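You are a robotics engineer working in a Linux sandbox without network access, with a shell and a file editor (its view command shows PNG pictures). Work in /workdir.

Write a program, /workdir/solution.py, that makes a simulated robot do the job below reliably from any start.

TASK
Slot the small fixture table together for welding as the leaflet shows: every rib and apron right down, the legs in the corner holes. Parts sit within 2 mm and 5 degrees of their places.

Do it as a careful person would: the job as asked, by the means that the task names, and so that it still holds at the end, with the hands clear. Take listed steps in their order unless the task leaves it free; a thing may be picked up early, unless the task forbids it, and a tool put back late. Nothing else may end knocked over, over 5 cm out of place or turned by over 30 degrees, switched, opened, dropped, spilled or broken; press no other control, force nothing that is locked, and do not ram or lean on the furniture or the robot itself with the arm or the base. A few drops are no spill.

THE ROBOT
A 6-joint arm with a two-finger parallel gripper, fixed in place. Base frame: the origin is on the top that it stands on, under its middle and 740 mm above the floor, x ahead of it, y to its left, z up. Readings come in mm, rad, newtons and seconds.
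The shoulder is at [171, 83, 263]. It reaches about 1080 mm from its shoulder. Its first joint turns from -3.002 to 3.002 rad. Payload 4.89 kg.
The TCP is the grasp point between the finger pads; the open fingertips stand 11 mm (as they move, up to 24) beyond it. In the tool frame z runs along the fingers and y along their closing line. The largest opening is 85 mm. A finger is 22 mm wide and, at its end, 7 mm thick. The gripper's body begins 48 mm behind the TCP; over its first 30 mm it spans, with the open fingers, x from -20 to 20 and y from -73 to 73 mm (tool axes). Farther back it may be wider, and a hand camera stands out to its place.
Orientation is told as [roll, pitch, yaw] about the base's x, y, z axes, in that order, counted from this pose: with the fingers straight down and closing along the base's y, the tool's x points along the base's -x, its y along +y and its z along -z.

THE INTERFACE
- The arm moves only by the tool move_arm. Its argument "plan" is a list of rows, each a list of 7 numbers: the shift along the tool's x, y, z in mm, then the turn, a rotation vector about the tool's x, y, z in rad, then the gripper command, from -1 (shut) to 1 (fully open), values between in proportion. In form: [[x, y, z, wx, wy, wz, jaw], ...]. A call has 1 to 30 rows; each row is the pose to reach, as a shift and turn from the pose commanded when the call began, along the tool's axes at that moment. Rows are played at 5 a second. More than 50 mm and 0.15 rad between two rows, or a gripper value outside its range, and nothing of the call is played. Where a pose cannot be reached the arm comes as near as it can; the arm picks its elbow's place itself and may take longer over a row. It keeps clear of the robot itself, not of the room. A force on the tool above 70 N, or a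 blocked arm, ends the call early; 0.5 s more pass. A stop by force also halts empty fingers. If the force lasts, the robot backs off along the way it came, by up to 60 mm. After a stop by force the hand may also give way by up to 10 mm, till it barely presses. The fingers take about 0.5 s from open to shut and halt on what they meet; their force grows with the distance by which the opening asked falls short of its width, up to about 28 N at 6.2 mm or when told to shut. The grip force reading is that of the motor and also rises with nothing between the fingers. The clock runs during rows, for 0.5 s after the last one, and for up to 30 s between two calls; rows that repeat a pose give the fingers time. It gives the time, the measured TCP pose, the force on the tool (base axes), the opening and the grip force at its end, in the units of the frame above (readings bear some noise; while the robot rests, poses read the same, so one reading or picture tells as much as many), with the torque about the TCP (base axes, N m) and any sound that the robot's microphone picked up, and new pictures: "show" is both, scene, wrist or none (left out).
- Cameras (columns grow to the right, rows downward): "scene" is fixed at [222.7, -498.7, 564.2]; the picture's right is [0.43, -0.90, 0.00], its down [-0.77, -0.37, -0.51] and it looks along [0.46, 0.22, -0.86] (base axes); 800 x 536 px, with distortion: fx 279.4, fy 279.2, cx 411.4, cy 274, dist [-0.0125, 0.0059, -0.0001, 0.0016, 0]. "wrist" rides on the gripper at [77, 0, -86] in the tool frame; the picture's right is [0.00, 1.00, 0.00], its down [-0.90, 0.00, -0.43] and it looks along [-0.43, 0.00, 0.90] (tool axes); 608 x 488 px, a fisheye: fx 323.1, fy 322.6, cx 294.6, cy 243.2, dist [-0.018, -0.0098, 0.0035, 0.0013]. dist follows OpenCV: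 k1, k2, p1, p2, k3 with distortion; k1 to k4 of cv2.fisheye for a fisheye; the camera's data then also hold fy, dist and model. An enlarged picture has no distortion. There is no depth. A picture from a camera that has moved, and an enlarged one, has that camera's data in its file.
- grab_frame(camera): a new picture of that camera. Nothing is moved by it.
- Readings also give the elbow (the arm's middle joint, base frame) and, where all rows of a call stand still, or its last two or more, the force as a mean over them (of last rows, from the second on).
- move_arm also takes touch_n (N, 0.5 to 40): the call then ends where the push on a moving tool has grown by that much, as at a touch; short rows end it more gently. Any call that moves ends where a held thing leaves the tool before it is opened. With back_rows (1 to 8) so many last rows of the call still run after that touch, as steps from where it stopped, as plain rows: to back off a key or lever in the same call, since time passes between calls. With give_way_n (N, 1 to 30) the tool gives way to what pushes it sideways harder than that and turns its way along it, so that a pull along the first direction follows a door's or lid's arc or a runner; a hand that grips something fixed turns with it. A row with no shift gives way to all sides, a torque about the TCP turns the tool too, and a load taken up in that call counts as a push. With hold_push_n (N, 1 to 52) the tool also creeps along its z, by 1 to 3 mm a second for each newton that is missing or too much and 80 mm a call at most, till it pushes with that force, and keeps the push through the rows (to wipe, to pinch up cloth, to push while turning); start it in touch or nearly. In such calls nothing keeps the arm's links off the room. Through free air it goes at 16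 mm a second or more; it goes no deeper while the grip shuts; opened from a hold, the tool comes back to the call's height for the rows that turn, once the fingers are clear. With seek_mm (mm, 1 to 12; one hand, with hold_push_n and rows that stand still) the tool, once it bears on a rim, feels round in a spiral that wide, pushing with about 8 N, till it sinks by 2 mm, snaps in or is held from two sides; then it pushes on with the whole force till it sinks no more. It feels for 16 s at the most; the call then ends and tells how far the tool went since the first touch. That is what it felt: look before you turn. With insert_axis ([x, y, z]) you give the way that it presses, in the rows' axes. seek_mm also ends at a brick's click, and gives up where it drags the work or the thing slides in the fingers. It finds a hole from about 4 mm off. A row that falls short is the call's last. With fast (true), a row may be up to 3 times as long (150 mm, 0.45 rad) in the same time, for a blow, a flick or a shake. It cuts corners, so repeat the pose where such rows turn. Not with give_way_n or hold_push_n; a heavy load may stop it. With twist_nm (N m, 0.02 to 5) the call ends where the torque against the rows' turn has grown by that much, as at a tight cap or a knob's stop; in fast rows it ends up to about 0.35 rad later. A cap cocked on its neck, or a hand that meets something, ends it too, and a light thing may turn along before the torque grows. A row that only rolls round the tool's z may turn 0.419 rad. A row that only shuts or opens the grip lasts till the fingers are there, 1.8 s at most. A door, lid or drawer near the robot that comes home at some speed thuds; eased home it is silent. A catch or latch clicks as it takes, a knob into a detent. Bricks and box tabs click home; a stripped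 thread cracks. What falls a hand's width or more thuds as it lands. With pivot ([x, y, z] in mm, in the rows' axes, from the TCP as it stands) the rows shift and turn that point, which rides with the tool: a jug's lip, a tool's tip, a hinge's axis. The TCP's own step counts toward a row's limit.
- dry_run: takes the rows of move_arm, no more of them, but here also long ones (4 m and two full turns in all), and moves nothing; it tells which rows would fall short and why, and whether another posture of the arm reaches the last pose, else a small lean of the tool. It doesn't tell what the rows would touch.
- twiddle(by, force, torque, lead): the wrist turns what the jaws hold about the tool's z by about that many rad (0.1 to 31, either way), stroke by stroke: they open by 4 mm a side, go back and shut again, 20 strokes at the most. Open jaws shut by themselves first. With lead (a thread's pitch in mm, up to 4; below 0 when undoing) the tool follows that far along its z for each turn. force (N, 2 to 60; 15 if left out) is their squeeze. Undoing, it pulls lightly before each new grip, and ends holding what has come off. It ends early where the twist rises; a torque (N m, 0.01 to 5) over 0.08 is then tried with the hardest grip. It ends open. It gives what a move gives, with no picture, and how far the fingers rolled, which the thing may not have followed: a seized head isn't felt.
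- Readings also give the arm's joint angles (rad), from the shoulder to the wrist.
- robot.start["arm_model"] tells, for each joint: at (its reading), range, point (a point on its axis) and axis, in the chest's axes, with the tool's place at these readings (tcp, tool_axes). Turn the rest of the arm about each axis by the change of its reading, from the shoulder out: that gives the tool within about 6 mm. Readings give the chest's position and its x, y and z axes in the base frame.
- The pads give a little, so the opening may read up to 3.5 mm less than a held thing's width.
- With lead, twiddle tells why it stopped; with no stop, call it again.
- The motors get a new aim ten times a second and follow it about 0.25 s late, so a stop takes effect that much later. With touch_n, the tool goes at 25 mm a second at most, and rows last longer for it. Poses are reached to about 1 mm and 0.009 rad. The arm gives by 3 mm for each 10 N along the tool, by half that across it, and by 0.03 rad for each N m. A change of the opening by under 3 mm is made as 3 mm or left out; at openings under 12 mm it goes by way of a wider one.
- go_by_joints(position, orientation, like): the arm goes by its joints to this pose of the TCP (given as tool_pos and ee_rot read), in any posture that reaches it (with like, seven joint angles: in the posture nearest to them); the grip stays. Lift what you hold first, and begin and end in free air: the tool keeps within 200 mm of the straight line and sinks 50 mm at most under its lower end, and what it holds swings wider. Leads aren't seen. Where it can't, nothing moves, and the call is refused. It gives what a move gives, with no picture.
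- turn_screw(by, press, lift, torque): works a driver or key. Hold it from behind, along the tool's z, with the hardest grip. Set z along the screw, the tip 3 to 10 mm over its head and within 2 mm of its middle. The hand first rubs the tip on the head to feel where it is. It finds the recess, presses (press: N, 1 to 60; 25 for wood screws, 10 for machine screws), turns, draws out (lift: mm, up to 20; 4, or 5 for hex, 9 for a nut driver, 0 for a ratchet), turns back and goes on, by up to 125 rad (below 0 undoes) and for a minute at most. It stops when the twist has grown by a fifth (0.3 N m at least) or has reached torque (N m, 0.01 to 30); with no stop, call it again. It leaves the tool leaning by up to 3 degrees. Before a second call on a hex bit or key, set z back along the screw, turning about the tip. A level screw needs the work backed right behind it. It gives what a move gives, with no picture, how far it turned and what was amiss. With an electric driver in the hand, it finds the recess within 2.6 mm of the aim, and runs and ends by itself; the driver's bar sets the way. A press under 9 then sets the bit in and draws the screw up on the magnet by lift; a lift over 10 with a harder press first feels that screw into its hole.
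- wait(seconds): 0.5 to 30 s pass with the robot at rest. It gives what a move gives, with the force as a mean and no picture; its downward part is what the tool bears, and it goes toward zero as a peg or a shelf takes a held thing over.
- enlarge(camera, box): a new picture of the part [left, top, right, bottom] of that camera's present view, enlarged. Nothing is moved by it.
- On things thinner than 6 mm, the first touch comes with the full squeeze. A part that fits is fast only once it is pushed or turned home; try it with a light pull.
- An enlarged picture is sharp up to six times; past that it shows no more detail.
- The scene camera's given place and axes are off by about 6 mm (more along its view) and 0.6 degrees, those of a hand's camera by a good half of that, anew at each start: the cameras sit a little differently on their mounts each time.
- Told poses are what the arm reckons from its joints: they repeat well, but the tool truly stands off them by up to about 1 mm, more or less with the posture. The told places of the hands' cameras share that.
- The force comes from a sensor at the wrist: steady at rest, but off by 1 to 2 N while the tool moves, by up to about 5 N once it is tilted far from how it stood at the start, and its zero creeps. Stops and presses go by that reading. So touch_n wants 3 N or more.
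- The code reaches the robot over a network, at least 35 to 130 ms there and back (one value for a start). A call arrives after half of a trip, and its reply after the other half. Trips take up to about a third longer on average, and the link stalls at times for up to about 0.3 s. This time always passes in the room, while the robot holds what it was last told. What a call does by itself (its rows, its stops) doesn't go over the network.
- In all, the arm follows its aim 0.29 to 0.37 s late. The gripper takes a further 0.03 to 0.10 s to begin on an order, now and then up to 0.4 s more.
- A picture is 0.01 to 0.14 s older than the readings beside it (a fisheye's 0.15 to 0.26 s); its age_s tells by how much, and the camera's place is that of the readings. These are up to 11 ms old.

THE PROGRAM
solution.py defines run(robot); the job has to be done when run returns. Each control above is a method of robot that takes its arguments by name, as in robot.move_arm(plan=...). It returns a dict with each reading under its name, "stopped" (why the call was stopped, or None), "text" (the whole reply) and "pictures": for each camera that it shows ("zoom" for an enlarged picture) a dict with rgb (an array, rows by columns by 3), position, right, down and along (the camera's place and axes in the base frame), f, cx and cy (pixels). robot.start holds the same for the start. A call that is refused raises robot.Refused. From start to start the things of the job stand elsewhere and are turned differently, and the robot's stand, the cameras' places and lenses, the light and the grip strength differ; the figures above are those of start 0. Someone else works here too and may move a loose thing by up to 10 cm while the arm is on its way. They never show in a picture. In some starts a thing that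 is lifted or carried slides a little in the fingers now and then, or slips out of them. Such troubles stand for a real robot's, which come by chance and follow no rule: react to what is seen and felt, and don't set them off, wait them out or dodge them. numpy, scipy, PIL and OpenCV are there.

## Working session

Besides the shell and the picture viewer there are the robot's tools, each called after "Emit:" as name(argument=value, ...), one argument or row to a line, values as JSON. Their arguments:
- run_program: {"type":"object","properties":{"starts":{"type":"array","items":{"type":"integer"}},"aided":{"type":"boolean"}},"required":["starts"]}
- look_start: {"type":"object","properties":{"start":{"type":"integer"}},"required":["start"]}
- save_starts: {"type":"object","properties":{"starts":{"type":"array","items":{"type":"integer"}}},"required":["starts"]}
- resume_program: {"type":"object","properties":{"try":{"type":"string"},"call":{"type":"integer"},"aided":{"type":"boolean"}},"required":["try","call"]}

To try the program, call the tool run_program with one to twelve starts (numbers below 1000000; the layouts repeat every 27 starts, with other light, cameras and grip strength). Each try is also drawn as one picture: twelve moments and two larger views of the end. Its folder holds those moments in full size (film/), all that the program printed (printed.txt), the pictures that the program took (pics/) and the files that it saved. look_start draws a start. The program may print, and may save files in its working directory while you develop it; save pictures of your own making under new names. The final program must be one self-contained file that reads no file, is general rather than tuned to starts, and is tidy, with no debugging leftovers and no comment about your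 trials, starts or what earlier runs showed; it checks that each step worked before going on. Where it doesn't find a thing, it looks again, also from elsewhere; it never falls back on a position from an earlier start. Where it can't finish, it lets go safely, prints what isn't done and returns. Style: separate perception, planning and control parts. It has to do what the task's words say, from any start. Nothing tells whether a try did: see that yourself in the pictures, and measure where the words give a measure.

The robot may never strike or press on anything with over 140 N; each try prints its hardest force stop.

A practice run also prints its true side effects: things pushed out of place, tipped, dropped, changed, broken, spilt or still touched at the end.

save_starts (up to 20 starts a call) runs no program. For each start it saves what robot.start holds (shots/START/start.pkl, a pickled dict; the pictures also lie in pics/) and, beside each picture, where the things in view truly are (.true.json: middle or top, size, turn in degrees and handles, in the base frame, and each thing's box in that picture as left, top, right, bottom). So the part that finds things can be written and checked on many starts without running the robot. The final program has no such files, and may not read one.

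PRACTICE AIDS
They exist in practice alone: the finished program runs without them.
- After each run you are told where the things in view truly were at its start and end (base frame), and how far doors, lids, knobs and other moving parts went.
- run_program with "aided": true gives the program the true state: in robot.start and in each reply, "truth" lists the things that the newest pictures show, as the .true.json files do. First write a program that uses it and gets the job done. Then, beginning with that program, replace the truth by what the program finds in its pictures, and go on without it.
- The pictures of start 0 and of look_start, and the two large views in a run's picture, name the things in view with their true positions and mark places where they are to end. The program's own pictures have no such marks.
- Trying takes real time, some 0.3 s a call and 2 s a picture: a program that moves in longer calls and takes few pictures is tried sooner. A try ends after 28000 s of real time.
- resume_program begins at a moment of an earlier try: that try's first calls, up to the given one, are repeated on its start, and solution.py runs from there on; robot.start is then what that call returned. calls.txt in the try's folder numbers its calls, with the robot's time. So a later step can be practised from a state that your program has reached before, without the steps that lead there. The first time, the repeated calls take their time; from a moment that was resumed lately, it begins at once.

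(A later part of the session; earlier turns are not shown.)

```bash
cd /workdir && ls -la . src dev runs && cat src/10_head.py src/20_view.py
```

```text
.:
total 52
drwxr-xr-x  8 agent agent  4096 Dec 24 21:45 .
drwxr-xr-x 22 root  root   4096 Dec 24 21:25 ..
drwxr-xr-x  2 agent agent  4096 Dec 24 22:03 dev
drwxr-xr-x  2 agent agent  4096 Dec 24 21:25 pics
drwxr-xr-x 13 agent agent  4096 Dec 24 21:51 runs
drwxr-xr-x 32 agent agent  4096 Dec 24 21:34 shots
-rw-r--r--  1 agent agent 17513 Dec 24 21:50 solution.py
drwxr-xr-x  2 agent agent  4096 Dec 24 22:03 src
drwxr-xr-x  3 agent agent  4096 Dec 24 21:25 start0

dev:
total 12516
drwxr-xr-x 2 agent agent    4096 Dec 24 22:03 .
drwxr-xr-x 8 agent agent    4096 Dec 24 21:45 ..
-rw-r--r-- 1 agent agent 1801830 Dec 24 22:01 a.png
-rw-r--r-- 1 agent agent    2877 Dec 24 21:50 armlib.py
-rw-r--r-- 1 agent agent    1464 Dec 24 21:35 base.py
-rw-r--r-- 1 agent agent    4935 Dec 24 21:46 collect.py
-rw-r--r-- 1 agent agent    3059 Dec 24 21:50 exp1.py
-rw-r--r-- 1 agent agent    1429 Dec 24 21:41 kin.py
-rw-r--r-- 1 agent agent     231 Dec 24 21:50 load.py
-rw-r--r-- 1 agent agent 3602735 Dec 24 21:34 m0.png
-rw-r--r-- 1 agent agent 3681245 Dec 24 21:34 m1.png
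-rw-r--r-- 1 agent agent 3645494 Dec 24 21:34 m2.png
-rw-r--r-- 1 agent agent     435 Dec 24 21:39 mont.py
-rw-r--r-- 1 agent agent     464 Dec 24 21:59 showk.py
-rw-r--r-- 1 agent agent     814 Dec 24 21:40 t1.py
-rw-r--r-- 1 agent agent    1612 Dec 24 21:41 t2.py
-rw-r--r-- 1 agent agent    2045 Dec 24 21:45 t3.py
-rw-r--r-- 1 agent agent     797 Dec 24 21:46 t4.py
-rw-r--r-- 1 agent agent     770 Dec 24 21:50 t5.py
-rw-r--r-- 1 agent agent     603 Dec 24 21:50 t6.py
-rw-r--r-- 1 agent agent    1115 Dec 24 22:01 t7.py
-rw-r--r-- 1 agent agent    1271 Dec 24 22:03 t8.py

runs:
total 52
drwxr-xr-x 13 agent agent 4096 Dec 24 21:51 .
drwxr-xr-x  8 agent agent 4096 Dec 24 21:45 ..
drwxr-xr-x  3 agent agent 4096 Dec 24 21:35 003_start12
drwxr-xr-x  4 agent agent 4096 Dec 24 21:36 004_start12
drwxr-xr-x  4 agent agent 4096 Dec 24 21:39 005_start12
drwxr-xr-x  4 agent agent 4096 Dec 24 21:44 006_start12
drwxr-xr-x  4 agent agent 4096 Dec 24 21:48 007_start1
drwxr-xr-x  4 agent agent 4096 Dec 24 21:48 007_start15
drwxr-xr-x  4 agent agent 4096 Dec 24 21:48 007_start20
drwxr-xr-x  4 agent agent 4096 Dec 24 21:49 007_start24
drwxr-xr-x  4 agent agent 4096 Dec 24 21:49 007_start5
drwxr-xr-x  4 agent agent 4096 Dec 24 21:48 007_start6
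drwxr-xr-x  4 agent agent 4096 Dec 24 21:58 008_start7

src:
total 36
drwxr-xr-x 2 agent agent 4096 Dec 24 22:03 .
drwxr-xr-x 8 agent agent 4096 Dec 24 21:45 ..
-rw-r--r-- 1 agent agent 4023 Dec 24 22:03 10_head.py
-rw-r--r-- 1 agent agent 6917 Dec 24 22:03 20_view.py
-rw-r--r-- 1 agent agent 4713 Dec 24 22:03 30_plate.py
-rw-r--r-- 1 agent agent 6305 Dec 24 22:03 40_part.py
"""Slots the small fixture table together: long ribs, long aprons, cross ribs, end aprons, legs.

Lengths are in mm, angles in rad, forces in N; places are in the robot's base frame.
"""
from dataclasses import dataclass

import cv2
import numpy as np
from scipy import ndimage
from scipy.optimize import least_squares
from scipy.spatial.transform import Rotation

# ======================================================================================
# The kit and the hand
# ======================================================================================

# Top plate, in its own frame: u along it, v across it.
PLATE_SIZE = (243.5, 173.4)
PLATE_TOP = 6.0
HOLE_RADIUS = 8.5
HOLES = [(u, v) for u in (-75, -25, 25, 75) for v in (-50, 0, 50)]
CORNER_HOLES = [(u, v) for u in (-75, 75) for v in (-50, 50)]
SLOT_SIZE = (20.55, 4.55)
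SLOTS_ALONG = [(s * a, t * a) for a in (25, 75) for s in (-1, 1) for t in (-1, 1)]
SLOTS_ACROSS = [(u, 0) for u in (-50, 0, 50)] + [(u, v) for u in (-100, 100) for v in (-50, 50)]

# Ribs and aprons, in their own frame: x along them, z up, the origin in the top edge's middle.
THICKNESS = 4.0
BODY_HEIGHT = 40.0
TAB_HEIGHT = 5.5
NOTCH_DEPTH = 20.0
RACK_PITCH = 36.0
RACKED_TOP = 50.0
SEATED_TOP = PLATE_TOP + BODY_HEIGHT


@dataclass(frozen=True)
class Kind:
    name: str
    length: float
    lengthwise: bool  # runs along the plate and has its notches at the top
    notches: tuple
    tabs: tuple
    holes: tuple
    places: tuple  # (u, v) of its middle on the plate


LONG_RIB = Kind("long rib", 220, True, (-100, -50, 0, 50, 100), (-25, 25), (), ((0, -25), (0, 25)))
LONG_APRON = Kind("long apron", 220, True, (-100, -50, 0, 50, 100), (-75, 75), (-75, -25, 25, 75),
                  ((0, -75), (0, 75)))
CROSS_RIB = Kind("cross rib", 170, False, (-75, -25, 25, 75), (0,), (), ((0, 0), (-50, 0), (50, 0)))
END_APRON = Kind("end apron", 170, False, (-75, -25, 25, 75), (-50, 50), (-50, 0, 50), ((-100, 0), (100, 0)))
LEAFLET_ORDER = (LONG_RIB, LONG_APRON, CROSS_RIB, END_APRON)

UP = np.array([0.0, 0.0, 1.0])
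HAND_DOWN = np.diag([-1.0, 1.0, -1.0])


def unit(v):
    v = np.asarray(v, float)
    return v / np.linalg.norm(v, axis=-1, keepdims=True)


def turn(rotvec):
    return Rotation.from_rotvec(rotvec).as_matrix()


def rotvec(matrix):
    return Rotation.from_matrix(matrix).as_rotvec()


def heading(angle):
    return np.array([np.cos(angle), np.sin(angle), 0.0])


def wrap(angle, period=2 * np.pi):
    return (angle + period / 2) % period - period / 2


def hand_axes(yaw, lean=0.0):
    """Tool axes of a hand that points down; a positive lean raises the camera's side."""
    return turn(UP * yaw) @ turn([0.0, lean, 0.0]) @ HAND_DOWN


@dataclass
class Pose:
    """A place and axes; both may carry leading dimensions for many poses at once."""
    position: np.ndarray
    axes: np.ndarray

    def __matmul__(self, other):
        return Pose(self.position + (self.axes @ other.position[..., None])[..., 0], self.axes @ other.axes)

    def __getitem__(self, index):
        return Pose(self.position[index], self.axes[index])

    def inverse(self):
        return Pose(-self.position @ self.axes, self.axes.T)

    def carry(self, points):
        """Points of this frame in the outer frame."""
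        return self.position[..., None, :] + self.swing(points)

    def swing(self, directions):
        return np.asarray(directions, float) @ np.swapaxes(self.axes, -1, -2)

    def shifted(self, shift):
        return Pose(self.position + shift, self.axes)

    def nudged(self, change):
        """Shifted along and turned about its own axes by rows of (x, y, z, wx, wy, wz)."""
        change = np.asarray(change, float)
        return self @ Pose(change[..., :3], turn(change[..., 3:]))


def combinations(*ranges):
    return np.stack(np.meshgrid(*ranges, indexing="ij"), -1).reshape(-1, len(ranges)).astype(float)


def span(half, step):
    """Values from -half to half."""
    return np.arange(-round(half / step), round(half / step) + 1) * step


# ======================================================================================
# Perception: pictures
# ======================================================================================

EDGE_CONTRAST = 20.0  # grey levels of an edge that counts by half


class View:
    """A picture with its camera. `mount` is the shift and turn from the told to the true camera."""

    def __init__(self, picture, mount=None):
        self.rgb = np.asarray(picture["rgb"], np.float32)
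        self.hidden = np.zeros(self.rgb.shape[:2], bool)
        self._products = {}
        self.size = self.rgb.shape[1::-1]
        self.focal = np.array([picture["f"], picture.get("fy", picture["f"])], float)
        self.centre = np.array([picture["cx"], picture["cy"]], float)
        self.fisheye = picture.get("model") == "fisheye"
        self.dist = np.array(picture.get("dist", np.zeros(5)), float)
        self.told_position = np.array(picture["position"], float)
        left, _, right = np.linalg.svd(np.column_stack([picture[k] for k in ("right", "down", "along")]))
        self.told_axes = left @ right
        self.set_mount(np.zeros(6) if mount is None else mount)

    def set_mount(self, mount):
        self.position = self.told_position + self.told_axes @ mount[:3]
        self.axes = self.told_axes @ turn(mount[3:])

    def project(self, points):
        local = (np.asarray(points, float) - self.position) @ self.axes
        if self.fisheye:
            off = np.maximum(np.hypot(local[..., 0], local[..., 1]), 1e-9)
            angle = np.arctan2(off, local[..., 2])
            flat = local[..., :2] * (self._bent(np.minimum(angle, 1.6)) / off)[..., None]
        else:
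            flat = local[..., :2] / np.maximum(local[..., 2:], 1e-3)
        return flat * self.focal + self.centre

    def _bent(self, angle):
        return angle * np.polyval([*self.dist[3::-1], 1.0], angle ** 2)

    def rays(self, pixels):
        flat = (np.asarray(pixels, float) - self.centre) / self.focal
        if self.fisheye:
            off = np.maximum(np.linalg.norm(flat, axis=-1, keepdims=True), 1e-9)
            table = np.linspace(0, 1.6, 400)
            angle = np.interp(off, self._bent(table), table)
            local = np.concatenate([flat / off * np.sin(angle), np.cos(angle)], -1)
        else:
            local = unit(np.concatenate([flat, np.ones_like(flat[..., :1])], -1))
        return local @ self.axes.T

    def on_level(self, pixels, z):
        """Where the rays through these pixels meet the level z."""
        rays = self.rays(pixels)
        return self.position + rays * ((z - self.position[2]) / np.minimum(rays[..., 2:], -1e-3))

    def clear(self, pixels, margin=2.0):
        """Whether these pixels lie within the picture and beside the hand."""
        kept = np.clip(pixels, margin, np.array(self.size) - 1 - margin)
        column, row = np.moveaxis((kept + 0.5).astype(int), -1, 0)
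        return (kept == pixels).all(-1) & ~self.hidden[row, column]

    def gradient_products(self, blur):
        """Products of the blurred picture's slopes, scaled to the squared height of a step."""
        if blur not in self._products:
            soft = cv2.GaussianBlur(self.rgb, (0, 0), blur)
            dx, dy = (cv2.Sobel(soft, cv2.CV_32F, *order) * (np.hypot(blur, 0.9) * 2.5 / 8)
                      for order in ((1, 0), (0, 1)))
            self._products[blur] = np.dstack([(a * b).mean(-1) for a, b in ((dx, dx), (dx, dy), (dy, dy))]
                                             ).astype(np.float32)
        return self._products[blur]


def sample(image, pixels):
    """Bilinear values of an image at these pixels."""
    rows = np.clip(pixels, -1e4, 1e4).astype(np.float32).reshape(-1, *pixels.shape[-2:])
    values = cv2.remap(image, rows, None, cv2.INTER_LINEAR, borderMode=cv2.BORDER_REPLICATE)
    return values.reshape(pixels.shape[:-1] + image.shape[2:])


def image_normals(view, points, tangents):
    """The pixels of points on edges, and the unit normals of these edges in the picture."""
    pixels = view.project(points)
    along = unit(view.project(points + 0.05 * tangents) - pixels + 1e-9)
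    return pixels, along[..., ::-1] * [-1, 1]


def find_edges(view, image, points, tangents, reach):
    """Seeks a step in `image` within `reach` pixels across each edge point.

    Returns the pixels found, the normals there and the height of each step (0 where there is
    none). In a one-channel image the side to the tangent's left has to be the brighter one.
    """
    pixels, normals = image_normals(view, points, tangents)
    steps = np.arange(-reach - 1.5, reach + 1.51, 0.25)
    line = pixels[:, None] + steps[None, :, None] * normals[:, None]
    sideways = normals[:, None, ::-1] * [1, -1]
    profile = sum(sample(image, line + s * sideways) for s in (-1, 0, 1)) / 3
    slope = -ndimage.gaussian_filter1d(profile, 3.0, axis=1, order=1, mode="nearest") * 10
    if slope.ndim == 3:
        slope = np.sqrt((slope ** 2).mean(2))
    is_peak = (slope[:, 6:-6] >= slope[:, 5:-7]) & (slope[:, 6:-6] >= slope[:, 7:-5])
    nearness = 1 / (1 + (steps[6:-6] / reach) ** 2)
    best = 6 + np.argmax(slope[:, 6:-6] * is_peak * nearness, axis=1)
    before, peak, after = (slope[np.arange(len(best)), best + k] for k in (-1, 0, 1))
    found = (peak >= before) & (peak >= after) & view.clear(pixels, reach + 3)
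    offset = steps[best] + 0.125 * (after - before) / np.maximum(2 * peak - before - after, 1e-6) * found
    return pixels + offset[:, None] * normals, normals, np.maximum(peak, 0) * found


def edge_support(view, points, tangents, blur):
    """How well the picture bears out each edge point (0 to 1), and whether it can show it at all."""
    pixels, normals = image_normals(view, points, tangents)
    xx, xy, yy = np.moveaxis(sample(view.gradient_products(blur), pixels), -1, 0)
    nx, ny = normals[..., 0], normals[..., 1]
    across = xx * nx * nx + 2 * xy * nx * ny + yy * ny * ny
    excess = np.sqrt(np.maximum(across - 4 * (xx + yy - across), 0))
    seen = view.clear(pixels)
    return excess / (excess + EDGE_CONTRAST) * seen, seen


def level_grid(middle, half, scale, z, angle=0.0):
    """Points of a level grid with `scale` points a mm; its columns run along `angle`."""
    along, across = (np.arange(-h * scale, h * scale + 0.5) / scale for h in half)
    origin = np.array([middle[0], middle[1], z], float)
    return origin + along[None, :, None] * heading(angle) + across[:, None, None] * heading(angle + np.pi / 2)


def redness(rgb):
    """High on the bench top, near zero on grey things."""
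    return (rgb[..., 0] - (rgb[..., 1] + rgb[..., 2]) / 2) / (rgb.sum(-1) + 30)


def edge_misfit(view, points, edges):
    """Distance in pixels from projected points to the edges that were found for them."""
    pixels, normals, weight = edges
    return ((view.project(points) - pixels) * normals).sum(1) * weight
```

```bash
cd /workdir && cat src/30_plate.py src/40_part.py
```

```text
# ======================================================================================
# Perception: the top plate, which also serves to calibrate the hand camera
# ======================================================================================

@dataclass
class Plate:
    centre: np.ndarray
    yaw: float

    def at(self, u, v, height=0.0):
        return self.centre + u * heading(self.yaw) + v * heading(self.yaw + np.pi / 2) + height * UP


def plate_outline():
    """Points on the plate's rim and slots, the ways off the steel, and which points are slots."""
    points, normals, is_slot = [], [], []
    for slots, (along, across) in ((SLOTS_ALONG, np.eye(3)[:2]), (SLOTS_ACROSS, np.eye(3)[1::-1])):
        for u, v in slots:
            for side in (-1, 1):
                for t in (-7, -2.5, 2.5, 7):
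                    points.append([u, v, 0] + t * along + side * SLOT_SIZE[1] / 2 * across)
                    normals.append(-side * across)
                points.append([u, v, 0] + side * SLOT_SIZE[0] / 2 * along)
                normals.append(-side * along)
    is_slot = [True] * len(points)
    for side in (-1, 1):
        for t in np.linspace(-110, 110, 12):
            points += [[t, side * PLATE_SIZE[1] / 2, 0]]
            normals += [[0, side, 0]]
        for t in (-78, -60, -42, -24, 24, 42, 60, 78):
            points += [[side * PLATE_SIZE[0] / 2, t, 0]]
            normals += [[side, 0, 0]]
    is_slot += [False] * (len(points) - len(is_slot))
    return np.array(points, float), np.array(normals, float), np.array(is_slot)


def match_plate(view, middle, span, angles, scale=0.5):
    """The best match of the holed plate within `span` of `middle`: its score and its place."""
    half = (PLATE_SIZE[0] / 2 + 10, PLATE_SIZE[1] / 2 + 10)
    u, v, _ = np.moveaxis(level_grid((0, 0), half, scale, 0), -1, 0)
    steel = (np.abs(u) < PLATE_SIZE[0] / 2) & (np.abs(v) < PLATE_SIZE[1] / 2)
    for hole in HOLES:
        steel &= np.hypot(u - hole[0], v - hole[1]) > HOLE_RADIUS
    pattern = cv2.GaussianBlur((~steel).astype(np.float32), (0, 0), 0.8)
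    red = redness(view.rgb)
    best = (-1.0, None)
    for angle in angles:
        grid = level_grid(middle, (half[0] + span, half[1] + span), scale, PLATE_TOP, angle)
        scores = cv2.matchTemplate(sample(red, view.project(grid)), pattern, cv2.TM_CCOEFF_NORMED)
        row, column = np.unravel_index(np.argmax(scores), scores.shape)
        if scores[row, column] > best[0]:
            centre = grid[row + pattern.shape[0] // 2, column + pattern.shape[1] // 2]
            best = (float(scores[row, column]), Plate(centre, angle))
    return best


def find_plate(view):
    """The plate in a picture of the bench, or None."""
    below = view.on_level(view.centre, PLATE_TOP)
    _, plate = match_plate(view, below, 400, np.radians(np.arange(0, 180, 6)), 0.25)
    score, plate = match_plate(view, plate.centre, 16, plate.yaw + np.radians(np.arange(-6, 6.1, 1)))
    return plate if score > 0.6 else None


def plate_edges(view, centre, axes, reach):
    points, normals, _ = plate_outline()
    blue = np.ascontiguousarray(view.rgb[..., 2])
    pixels, across, height = find_edges(view, blue, centre + points @ axes.T, np.cross(UP, normals) @ axes.T, reach)
    return pixels, across, (height > 0.35 * np.percentile(height, 75)) * 1.0


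def calibrate(views, plate):
    """Fits the camera's mount and the plate's place to several pictures of the plate.

    Returns the mount, the plate and the share of the plate's edges that fit within half a pixel.
    """
    points = plate_outline()[0]
    edges = []
    for view in views:
        _, near = match_plate(view, plate.centre, 24, plate.yaw + np.radians(np.arange(-2, 2.1, 0.5)), 1.0)
        edges.append(plate_edges(view, near.centre, turn(UP * near.yaw), 6))

    def plate_pose(x):
        return np.array([x[6], x[7], PLATE_TOP]), turn([x[9], x[10], 0]) @ turn(UP * x[8])

    def misfit(x):
        centre, axes = plate_pose(x)
        for view in views:
            view.set_mount(x[:6])
        fits = [edge_misfit(view, centre + points @ axes.T, found) for view, found in zip(views, edges)]
        return np.concatenate(fits + [x[:3] / 20, x[3:6] / 0.04, x[9:] / 0.01])

    x = np.r_[np.zeros(6), plate.centre[:2], plate.yaw, 0, 0]
    for tolerance in (2.0, 0.5, 0.3):
        x = least_squares(misfit, x, loss="cauchy", f_scale=tolerance, x_scale="jac").x
        misfit(x)
        edges = [plate_edges(view, *plate_pose(x), 2.5) for view in views]
    found = np.concatenate([weight for _, _, weight in edges]) > 0
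    share = np.mean(found & (np.abs(misfit(x)[:len(found)]) < 0.5))
    return x[:6], Plate(plate_pose(x)[0], x[8]), share


# ======================================================================================
# Perception: ribs and aprons
# ======================================================================================

@dataclass
class Part:
    kind: Kind
    pose: Pose


def part_outline(kind, step):
    """Points along a part's outline in its middle plane, their outward normals, and a mark
    on those of the top, the bottom and the ends."""
    half, rows = kind.length / 2, []

    def line(start, end, normal, outer, least=1):
        count = max(least, round(np.hypot(*np.subtract(end, start)) / step))
        for t in (np.arange(count) + 0.5) / count:
            x, z = np.add(start, t * np.subtract(end, start))
            rows.append([x, 0, z, normal[0], 0, normal[1], outer])

    def broken_line(z, normal, gaps):
        stops = [-half, *sorted(x + side * width for x, width in gaps for side in (-1, 1)), half]
        for start, end in zip(stops[::2], stops[1::2]):
            line((start, z), (end, z), normal, True)

    notches = [(x, 4.0) for x in kind.notches]
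    broken_line(0, (0, 1), notches if kind.lengthwise else [])
    broken_line(-BODY_HEIGHT, (0, -1), [(x, 10.5) for x in kind.tabs] + ([] if kind.lengthwise else notches))
    mouth = -2.0 if kind.lengthwise else 2.0 - BODY_HEIGHT
    for side in (-1, 1):
        line((side * half, 0), (side * half, -BODY_HEIGHT), (side, 0), True, 3)
        for x in kind.notches:
            line((x + side * 2.4, mouth), (x + side * 2.4, -NOTCH_DEPTH), (-side, 0), False)
    for x in kind.tabs:
        line((x - 8, -BODY_HEIGHT - TAB_HEIGHT), (x + 8, -BODY_HEIGHT - TAB_HEIGHT), (0, -1), False)
    for x in kind.holes:
        for angle in np.arange(0.4, 2 * np.pi, np.pi / 4):
            rows.append([x + 8 * np.cos(angle), 0, 8 * np.sin(angle) - BODY_HEIGHT / 2,
                         -np.cos(angle), 0, -np.sin(angle), False])
    rows = np.array(rows)
    return rows[:, :3], rows[:, 3:6], rows[:, 6] > 0


def top_face_edges(kind, step):
    """Points and tangents round the narrow top face of a part."""
    points, normals, _ = part_outline(kind, step)
    top = points[(normals[:, 2] == 1) & (points[:, 2] == 0)]
    ends = [(x, y, 0) for x in (-kind.length / 2, kind.length / 2) for y in (-1, -0.5, 0, 0.5, 1)]
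    if kind.lengthwise:
        ends += [(x + side * 3.5, y, 0) for x in kind.notches for side in (-1, 1) for y in (-0.7, 0.7)]
    sides = np.concatenate([top + [0, side * THICKNESS / 2, 0] for side in (-1, 1)])
    return np.concatenate([sides, ends]), np.array([[1.0, 0, 0]] * len(sides) + [[0, 1.0, 0]] * len(ends))


def part_edges(kind, camera, step):
    """Points and tangents of the edges that show from `camera`, all in the part's frame."""
    if abs(camera[1]) < 0.15 * np.linalg.norm(camera) and camera[2] > 0:
        return top_face_edges(kind, step)
    points, normals, outer = part_outline(kind, step)
    face = np.array([0, np.sign(camera[1]) * THICKNESS / 2, 0])
    wall_shows = outer & ((unit(camera - points) * normals).sum(1) > 0.25)
    tangents = np.cross([0, 1.0, 0], normals)
    return np.concatenate([points + face, points[wall_shows] - face]), np.concatenate([tangents, tangents[wall_shows]])


def camera_in(pose, view):
    return (view.position - pose.position) @ pose.axes


def part_support(views, kind, pose, changes, blur, step=8.0):
    """Mean edge support for a part at each of the changed poses."""
    total, count, most = np.zeros(len(changes)), np.zeros(len(changes)), 0
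    for view in views:
        points, tangents = part_edges(kind, camera_in(pose, view), step)
        most += len(points)
        for first in range(0, len(changes), 2000):
            batch = slice(first, first + 2000)
            poses = pose.nudged(changes[batch])
            support, seen = edge_support(view, poses.carry(points), poses.swing(tangents), blur)
            total[batch] += support.sum(1)
            count[batch] += seen.sum(1)
    return total / np.maximum(count, 0.3 * most)


def best_change(views, kind, pose, blur, *ranges):
    changes = combinations(*ranges)
    return pose.nudged(changes[np.argmax(part_support(views, kind, pose, changes, blur))])


def fit_edges(views, edges_of, pose, doubt, reaches):
    """Fits a pose to the pictures; `doubt` is its standard deviation beforehand, in its own axes.

    `edges_of(pose, view)` gives the model's points and tangents. Returns the pose and the share
    of visible edge points that were found within a pixel.
    """
    doubt = np.asarray(doubt, float)
    change = np.zeros(6)
    for reach in reaches:
        now, matches = pose.nudged(change * doubt), []
        for view in views:
            points, tangents = edges_of(now, view)
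            pixels, normals, height = find_edges(view, view.rgb, now.carry(points), now.swing(tangents), reach)
            seen = view.clear(view.project(now.carry(points)), reach + 3)
            matches.append((view, points, (pixels, normals, np.clip(height / EDGE_CONTRAST - 0.3, 0, 1)), seen))

        def misfit(x):
            moved = pose.nudged(x * doubt)
            return np.concatenate([edge_misfit(view, moved.carry(points), found) for view, points, found, _ in matches])

        def softened(x, scale=max(0.5, reach / 4)):
            error = misfit(x) / scale
            return np.concatenate([np.sign(error) * np.sqrt(np.log1p(error ** 2)), x])

        change = least_squares(softened, change, diff_step=1e-3, max_nfev=20).x
    weight = np.concatenate([found[2] for _, _, found, _ in matches])
    visible = sum(seen.sum() for *_, seen in matches)
    return pose.nudged(change * doubt), np.sum(np.abs(misfit(change)) < weight) / max(visible, 10)


def fit_part(views, kind, pose, doubt, reaches=(4, 2, 2)):
    return fit_edges(views, lambda now, view: part_edges(kind, camera_in(now, view), 3.0), pose, doubt, reaches)


def fit_held_part(view, kind, pose):
    """The pose of a part that is held edge-on below the camera, near `pose`, and how well it fits."""
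    pose = best_change([view], kind, pose, 1.0, [0], span(3, 0.15), span(6, 6), [0], [0], span(0.02, 0.002))
    pose = best_change([view], kind, pose, 1.5, span(16, 0.5), [0], span(12, 3), [0], span(0.24, 0.02), [0])
    return fit_part([view], kind, pose, (5, 2, 5, 1e-4, 0.08, 0.02))
```

```bash
cd /workdir && cat dev/armlib.py dev/exp1.py dev/load.py dev/t8.py
```

```text
import pickle
CAM = np.array([77., 0, -86]); CAM_DIR = unit([-0.43, 0, 0.903])
def cam_pose(target, dist, axes): return np.array(target, float) - axes @ (CAM_DIR * dist + CAM), axes
class Reach:
    def __init__(s, start):
        m = start['arm_model']; c = np.array(start['chest position'], float)
        P = np.array(m['point']) + c; A = np.array(m['axis'])
        lat = A[1]; s.base = np.array([P[0][0], P[0][1], P[1][2]])
        flat = lambda v: v - lat * (v @ lat)
        s.a2 = np.linalg.norm(flat(P[3] - P[1])); s.a3 = np.linalg.norm(flat(P[4] - P[3]))
        s.d4 = (P[5] - s.base) @ lat; s.d5 = abs((P[6] - P[5]) @ A[5])
        s.d6 = (np.array(m['tcp']) + c - P[5]) @ A[6]
    def wrist(s, p, z):
        w = p - s.d6 * z - s.base
        q1 = np.arctan2(w[1], w[0]) - np.arcsin(s.d4 / np.hypot(w[0], w[1]))
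        lat = heading(q1 + np.pi / 2); a5 = unit(np.cross(z, lat))
        return w - s.d5 * a5 - s.d4 * lat, a5
    def slack(s, p, R): return s.a2 + s.a3 - np.linalg.norm(s.wrist(p, R[:, 2])[0])
    def q6(s, p, R):
        a5 = s.wrist(p, R[:, 2])[1]; return np.arctan2(R[:, 1] @ a5, -R[:, 0] @ a5)
    def axes(s, p, z, q6):
        a5 = s.wrist(p, z)[1]; x = -np.cos(q6) * a5 - np.sin(q6) * np.cross(z, a5)
        return np.column_stack([x, np.cross(z, x), z])
class Arm:
    def __init__(s, robot):
        s.r = robot; s.last = robot.start; s.k = Reach(robot.start); s.sync(); s.jaw = 1.0
    def sync(s):
        s.p = np.array(s.last['tool_pos'], float); s.R = Rotation.from_euler('xyz', s.last['ee_rot']).as_matrix() @ HAND_DOWN
    def go(s, p=None, R=None, jaw=None, step=45.0, hold=0, **kw):
        p = s.p if p is None else np.array(p, float); R = s.R if R is None else R
        jaw = s.jaw if jaw is None else jaw
        qa, qb = s.k.q6(s.p, s.R), s.k.q6(p, R)
        n = max(1, int(np.ceil(max(np.linalg.norm(p - s.p) / step, (abs(qa - qb) + np.linalg.norm(rotvec(s.R.T @ R))) / 0.4))))
        while True:
            poses = [(s.p, s.R)]
            for t in np.arange(1, n + 1) / n:
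                q = s.p + (p - s.p) * t; z = unit(s.R[:, 2] * (1 - t) + R[:, 2] * t)
                poses.append((q, s.k.axes(q, z, qa + (qb - qa) * t)))
            if max(np.linalg.norm(rotvec(a[1].T @ b[1])) for a, b in zip(poses, poses[1:])) < 0.135: break
            n += 1
        assert np.allclose(poses[-1][1], R, atol=1e-6)
        poses = poses[1:] + [poses[-1]] * hold
        while poses:
            part, poses = poses[:30], poses[30:]
            rows = [[*map(float, s.R.T @ (q - s.p)), *map(float, rotvec(s.R.T @ Q)), float(jaw)] for q, Q in part]
            s.last = s.r.move_arm(plan=rows, **kw)
            s.p, s.R = part[-1]; s.jaw = jaw
            if s.last['stopped'] or 'out of reach' in s.last['text']:
                print('STOP', s.last['stopped'], s.last['text'][-400:]); s.sync(); break
        return s.last
def brief(r): return ' '.join('%s' % (r.get(k),) for k in ('time_s', 'tool_pos', 'ee_rot', 'wrist_force', 'torque', 'finger_gap', 'finger_force', 'stopped'))
def run(robot):
    a = Arm(robot); out = {'start': robot.start}
    def zoom(name, box):
        out[name] = robot.enlarge(camera='wrist', box=box); out[name]['reading'] = {k: v for k, v in a.last.items() if k != 'pictures'}
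        return out[name]['pictures']['zoom']
    a.go([a.p[0], a.p[1], 370]); a.go([400, -480, 370], hand_axes(0, 0.3), hold=2)
    r = robot.grab_frame(camera='wrist'); T = r['truth']
    plate = find_plate(View(r['pictures']['wrist'])); views = []
    for k, (yaw, d) in enumerate([(1.3, (0, 50, 0)), (0, (30, -40, 0)), (-np.pi, (30, -50, 0)), (-np.pi / 2, (-30, 30, 0))]):
        a.go(*cam_pose(plate.centre + d, 260, hand_axes(yaw, 0.21)), hold=2)
        views.append(View(zoom('cal%d' % k, [125, 60, 465, 400])))
    mount, plate, share = calibrate(views, plate); print(mount, plate, share); out['mount'] = mount; out['plate'] = (plate.centre, plate.yaw)
    places = {'long rib': [(0, 25), (0, -25)], 'long apron': [(0, 75), (0, -75)], 'cross rib': [(-50, 0), (0, 0), (50, 0)], 'end apron': [(-100, 0), (100, 0)]}
    n = 0
    try:
      for name, spots in places.items():
        for t, spot in zip([t for t in T if t['name'] == name], spots):
            n += 1
            long = name.startswith('long'); c = np.array(t['centre']); R = hand_axes(-np.pi / 2 if long else 0, 0.17)
            tip = np.array([c[0], c[1], 31.]); p = tip - 24 * R[:, 2]
            a.go(p + 75 * UP, R, jaw=-0.6, hold=2); zoom('pre%d' % n, [175, 0, 415, 320])
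            a.go(p + 25 * UP); a.go(p, step=5, touch_n=5); print(n, name, 'down', brief(a.last))
            a.go(jaw=-1, hold=3); print('  shut', brief(a.last))
            a.go(p + 70 * UP, step=15, hold=2); print('  up', brief(a.last))
            R2 = hand_axes((plate.yaw - np.pi if long else plate.yaw - np.pi / 2), 0.17)
            q = plate.at(*spot, 21) - 24 * R2[:, 2]
            a.go([q[0], q[1], a.p[2]], R2); h = 10 if long else 45
            a.go(q + h * UP, step=20, hold=2)
            for _ in range(2):
                e = q + h * UP - a.last['tool_pos']; a.go(a.p + e, hold=2); print('  hover', e.round(2), brief(a.last))
            zoom('hover%d' % n, [175, 0, 415, 320])
            a.go(a.p - (h + 3) * UP, step=2, touch_n=8); print('  in', (a.last['tool_pos'] - q).round(2), brief(a.last))
            print('  w', brief(robot.wait(seconds=0.5)))
            if a.last['tool_pos'][2] - q[2] > 2:
                for _ in range(2): a.go(hold=2); print('  z', brief(a.last))
                a.go(a.p + UP, hold=2); print('  +1', brief(a.last))
                a.last = robot.move_arm(plan=[[0, 0, 0, 0, 0, 0, -1]] * 3, hold_push_n=12, seek_mm=2, insert_axis=list(map(float, a.R.T @ -UP))); print(a.last['text']); a.sync()
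            a.go(jaw=-0.6, hold=2); print('  open', brief(a.last))
            a.go([a.p[0], a.p[1], 130], step=15)
    finally:
        pickle.dump(out, open('out.pkl', 'wb'))
import pickle,sys,glob,time,os
for f in sorted(glob.glob('/workdir/src/*.py')): exec(compile(open(f).read(),f,'exec'))
np.set_printoptions(precision=4,suppress=True,linewidth=200)
def pic(r): return list(r['pictures'].values())[0]
exec(open('dev/load.py').read())
o=pickle.load(open('runs/008_start7/out.pkl','rb')); m=o['mount']
K=[None,LONG_RIB,LONG_RIB,LONG_APRON,LONG_APRON,CROSS_RIB,CROSS_RIB,CROSS_RIB,END_APRON,END_APRON]
def tool(r): return Pose(np.array(r['tool_pos']),Rotation.from_euler('xyz',r['ee_rot']).as_matrix()@HAND_DOWN)
for n in range(1,10):
    k=K[n]; r=o['hover%d'%n]; v=View(pic(r),m); T=tool(r['reading']); v.hidden[530:]=True
    yaw=r['reading']['ee_rot'][2]
    P=Pose(T.position+24*T.axes[:,2]+19*UP,turn(UP*yaw)); t=time.time()
    Q,s=fit_held_part(v,k,P); d=P.inverse()@Q
    tr=[t for t in r['truth'] if t['name']==k.name]; tr=min(tr,key=lambda t:np.linalg.norm(np.array(t['centre'])-T.position))
    print(n,k.name,d.position.round(2),rotvec(d.axes).round(4),round(s,2),Q.position.round(1),tr['centre'],tr['foot_top_z'],round(time.time()-t,1))
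for n in range(1,10):
    k=K[n]; r=o['pre%d'%n]; v=View(pic(r),m); T=tool(r['reading']); v.hidden[530:]=True
    yaw=r['reading']['ee_rot'][2]
    P=Pose(T.position+24*T.axes[:,2],turn(UP*yaw)); P.position[2]=50
    Q=best_change([v],k,P,1.0,span(6,0.5),span(6,0.4),[0],[0],[0],span(0.02,0.005))
    Q,s=fit_part([v],k,Q,(3,3,0.3,1e-4,0.003,0.02))
    print(n,k.name,Q.position.round(2),rotvec(Q.axes).round(4),round(s,2))
```

View /workdir/start0/pics/000_scene.png

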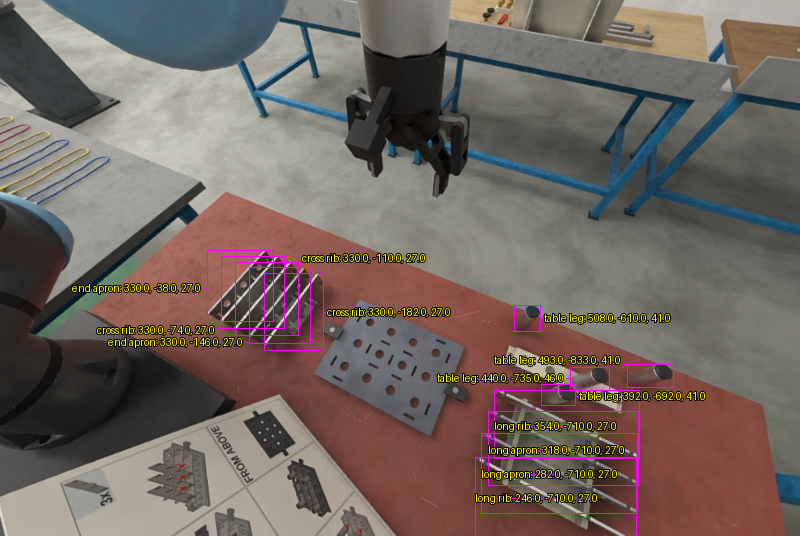

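```bash
cd /workdir && cat dev/collect.py dev/showk.py dev/mont.py; cat shots/0/pics/*scene*.true.json | head -120; ls runs/008_start7 runs/007_start1
```

```text
import pickle
CAM = np.array([77., 0, -86]); CAM_DIR = unit([-0.43, 0, 0.903])
def cam_pose(target, dist, axes): return np.array(target, float) - axes @ (CAM_DIR * dist + CAM), axes
class Reach:
    def __init__(s, start):
        m = start['arm_model']; c = np.array(start['chest position'], float)
        P = np.array(m['point']) + c; A = np.array(m['axis'])
        lat = A[1]; s.base = np.array([P[0][0], P[0][1], P[1][2]])
        flat = lambda v: v - lat * (v @ lat)
        s.a2 = np.linalg.norm(flat(P[3] - P[1])); s.a3 = np.linalg.norm(flat(P[4] - P[3]))
        s.d4 = (P[5] - s.base) @ lat; s.d5 = abs((P[6] - P[5]) @ A[5])
        s.d6 = (np.array(m['tcp']) + c - P[5]) @ A[6]
    def wrist(s, p, z):
        w = p - s.d6 * z - s.base
        q1 = np.arctan2(w[1], w[0]) - np.arcsin(s.d4 / np.hypot(w[0], w[1]))
        lat = heading(q1 + np.pi / 2); a5 = unit(np.cross(z, lat))
        return w - s.d5 * a5 - s.d4 * lat, a5
    def slack(s, p, R): return s.a2 + s.a3 - np.linalg.norm(s.wrist(p, R[:, 2])[0])
    def q6(s, p, R):
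        a5 = s.wrist(p, R[:, 2])[1]; return np.arctan2(R[:, 1] @ a5, -R[:, 0] @ a5)
    def axes(s, p, z, q6):
        a5 = s.wrist(p, z)[1]; x = -np.cos(q6) * a5 - np.sin(q6) * np.cross(z, a5)
        return np.column_stack([x, np.cross(z, x), z])
class Arm:
    def __init__(s, robot):
        s.r = robot; s.last = robot.start; s.k = Reach(robot.start); s.sync(); s.jaw = 1.0
    def sync(s):
        s.p = np.array(s.last['tool_pos'], float); s.R = Rotation.from_euler('xyz', s.last['ee_rot']).as_matrix() @ HAND_DOWN
    def go(s, p=None, R=None, jaw=None, step=45.0, hold=0, **kw):
        p = s.p if p is None else np.array(p, float); R = s.R if R is None else R
        jaw = s.jaw if jaw is None else jaw
        qa, qb = s.k.q6(s.p, s.R), s.k.q6(p, R)
        n = max(1, int(np.ceil(max(np.linalg.norm(p - s.p) / step, (abs(qa - qb) + np.linalg.norm(rotvec(s.R.T @ R))) / 0.4))))
        while True:
            poses = [(s.p, s.R)]
            for t in np.arange(1, n + 1) / n:
                q = s.p + (p - s.p) * t; z = unit(s.R[:, 2] * (1 - t) + R[:, 2] * t)
                poses.append((q, s.k.axes(q, z, qa + (qb - qa) * t)))
            if max(np.linalg.norm(rotvec(a[1].T @ b[1])) for a, b in zip(poses, poses[1:])) < 0.135: break
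            n += 1
        assert np.allclose(poses[-1][1], R, atol=1e-6)
        poses = poses[1:] + [poses[-1]] * hold
        while poses:
            part, poses = poses[:30], poses[30:]
            rows = [[*map(float, s.R.T @ (q - s.p)), *map(float, rotvec(s.R.T @ Q)), float(jaw)] for q, Q in part]
            s.last = s.r.move_arm(plan=rows, **kw)
            s.p, s.R = part[-1]; s.jaw = jaw
            if s.last['stopped'] or 'out of reach' in s.last['text']:
                print('STOP', s.last['stopped'], s.last['text'][-400:]); s.sync(); break
        return s.last
def run(robot):
    a = Arm(robot); out = {'start': robot.start}; T = {}
    def shot(name, p, R, box=None):
        p = np.array(p, float)
        if a.k.slack(p, R) < 5 or abs(a.k.q6(p, R)) > 3.0:
            print(name, 'unreachable', a.k.slack(p, R), a.k.q6(p, R)); return
        a.go(p, R, hold=2)
        out[name] = robot.enlarge(camera='wrist', box=box) if box else robot.grab_frame(camera='wrist')
        out[name]['reading'] = {k: v for k, v in a.last.items() if k != 'pictures'}
        for t in out[name].get('truth', []): T[t['name'] + str(t['centre'])] = t
    a.go([a.p[0], a.p[1], 370])
    shot('s0', [400, -300, 370], hand_axes(0, 0.3))
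    shot('s1', [400, -600, 340], hand_axes(0, 0.2))
    shot('s2', [420, -720, 270], hand_axes(-np.pi / 2, 0.0))
    rib = max([t for t in T.values() if t['name'] == 'long rib'], key=lambda t: t['centre'][0])['centre']
    P = np.array([rib[0] - 24, rib[1] + 310, 6.])
    legs = [t for t in T.values() if t['name'] == 'table leg']
    for i, t in enumerate(legs):
        c = np.array(t['centre']); az = np.arctan2(c[1], c[0] - 60)
        for lean in np.arange(0.2, -1.0, -0.1):
            p, R = cam_pose([c[0], c[1], 50], 230, hand_axes(az, lean))
            if a.k.slack(p, R) > 10: break
        if lean < -0.05:
            for lean in np.arange(0.3, 1.2, 0.1):
                p, R = cam_pose([c[0], c[1], 50], 230, hand_axes(az + np.pi + 0.3, lean))
                if a.k.slack(p, R) > 10: break
        p[2] = max(p[2], 150)
        shot('leg%d' % i, p, R)
    shot('long', *cam_pose([rib[0] - 54, rib[1], 35], 300, hand_axes(-np.pi + 0.3, -0.15)), box=[140, 90, 450, 370])
    B = [125, 60, 465, 400]
    for k, (yaw, d) in enumerate([(-np.pi, (30, -50, 0)), (-np.pi / 2, (-30, 30, 0)), (0, (30, -40, 0)), (1.3, (0, 50, 0))]):
        shot('cal%d' % k, *cam_pose(P + d, 280, hand_axes(yaw, 0.21)), box=B)
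    shot('cross', *cam_pose(P + [0, 290, 30], 300, hand_axes(np.pi / 2, -0.15)), box=[140, 90, 450, 370])
    out['T'] = list(T.values())
    pickle.dump(out, open('out.pkl', 'wb'))
import pickle,numpy as np,cv2,sys
def im(o,k):
    p=list(o[k]['pictures'].values())[0]['rgb'][...,::-1]
    M=np.zeros((608,608,3),np.uint8); M[:p.shape[0],:min(608,p.shape[1])]=p[:,:608]; cv2.putText(M,k,(5,20),0,0.7,(0,255,255),2); return M
o=pickle.load(open(sys.argv[1]+'/out.pkl','rb')); ks=sys.argv[2:]
ims=[im(o,k) for k in ks]
while len(ims)%3: ims.append(ims[0]*0)
cv2.imwrite('dev/a.png',np.vstack([np.hstack(ims[i:i+3]) for i in range(0,len(ims),3)]))
import sys,cv2,numpy as np
out=sys.argv[1]; cols=int(sys.argv[2]); fs=sys.argv[3:]
ims=[cv2.imread(f) for f in fs]
H=max(i.shape[0] for i in ims); W=max(i.shape[1] for i in ims)
rows=(len(ims)+cols-1)//cols
M=np.zeros((rows*H,cols*W,3),np.uint8)
for k,i in enumerate(ims):
    r,c=divmod(k,cols); M[r*H:r*H+i.shape[0],c*W:c*W+i.shape[1]]=i
    cv2.putText(M,fs[k].split('/')[-1],(c*W+5,r*H+18),0,0.55,(0,255,255),1)
cv2.imwrite(out,M)
{"time_s": 0.0, "things": [{"name": "long rib", "centre": [354.0, -710.0, 27.0], "size": [220.0, 4.0, 46.0], "yaw": 90.0, "tilt": 0, "foot_top_z": [5.0, 50.0], "box": [494, 390, 639, 458]}, {"name": "long apron", "centre": [318.0, -710.0, 27.0], "size": [220.0, 4.0, 46.0], "yaw": 90.0, "tilt": 0, "foot_top_z": [5.0, 50.0], "box": [488, 411, 638, 485]}, {"name": "long apron", "centre": [282.0, -710.0, 27.0], "size": [220.0, 4.0, 46.0], "yaw": 90.0, "tilt": 0, "foot_top_z": [5.0, 50.0], "box": [481, 433, 637, 513]}, {"name": "long rib", "centre": [246.0, -710.0, 27.0], "size": [220.0, 4.0, 46.0], "yaw": 90.0, "tilt": 0, "foot_top_z": [5.0, 50.0], "box": [475, 457, 636, 545]}, {"name": "cross rib", "centre": [330.0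, -182.0, 27.0], "size": [170.0, 4.0, 46.0], "yaw": 180.0, "tilt": 0, "foot_top_z": [5.0, 50.0], "box": [264, 273, 323, 350]}, {"name": "end apron", "centre": [330.0, -146.0, 27.0], "size": [170.0, 4.0, 46.0], "yaw": 180.0, "tilt": 0, "foot_top_z": [5.0, 50.0], "box": [249, 267, 310, 343]}, {"name": "cross rib", "centre": [330.0, -110.0, 27.0], "size": [170.0, 4.0, 46.0], "yaw": 180.0, "tilt": 0, "foot_top_z": [5.0, 50.0], "box": [235, 262, 298, 335]}, {"name": "cross rib", "centre": [330.0, -74.0, 27.0], "size": [170.0, 4.0, 46.0], "yaw": 180.0, "tilt": 0, "foot_top_z": [5.0, 50.0], "box": [221, 256, 284, 328]}, {"name": "end apron", "centre": [330.0, -38.0, 27.0], "size": [170.0, 4.0, 46.0], "yaw": 180.0, "tilt": 0, "foot_top_z": [5.0, 50.0], "box": [207, 250, 273, 321]}, {"name": "table leg", "centre": [493.0, -833.0, 41.0], "size": [25.0, 25.0, 82.0], "yaw": 165.0, "tilt": 0, "foot_top_z": [0.0, 82.0], "box": [627, 364, 673, 387]}, {"name": "table leg", "centre": [440.0, -735.0, 46.0], "size": [25.0, 25.0, 82.0], "yaw": 90.0, "tilt": 0, "foot_top_z": [6.0, 87.0], "box": [570, 367, 609, 390]}, {"name": "table leg", "centre": [392.0, -692.0, 41.0], "size": [25.0, 25.0, 82.0], "yaw": 143.0, "tilt": 0, "foot_top_z": [0.0, 82.0], "box": [541, 384, 575, 405]}, {"name": "table leg", "centre": [508.0, -610.0, 41.0], "size": [25.0, 25.0, 82.0], "yaw": -175.0, "tilt": 0, "foot_top_z": [0.0, 82.0], "box": [514, 305, 540, 331]}]}runs/007_start1:
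calls.txt
film
film.png
out.pkl
pics
printed.txt
solution.py

runs/008_start7:
calls.txt
film
film.png
out.pkl
pics
printed.txt
solution.py
```

```bash
cd /workdir && python dev/showk.py runs/007_start15 s0 s1 s2 long cross leg0 && cp dev/a.png dev/b.png && python dev/showk.py runs/008_start7 pre1 hover1 hover3 pre4 hover5 hover8
```

```text
(no output)
```

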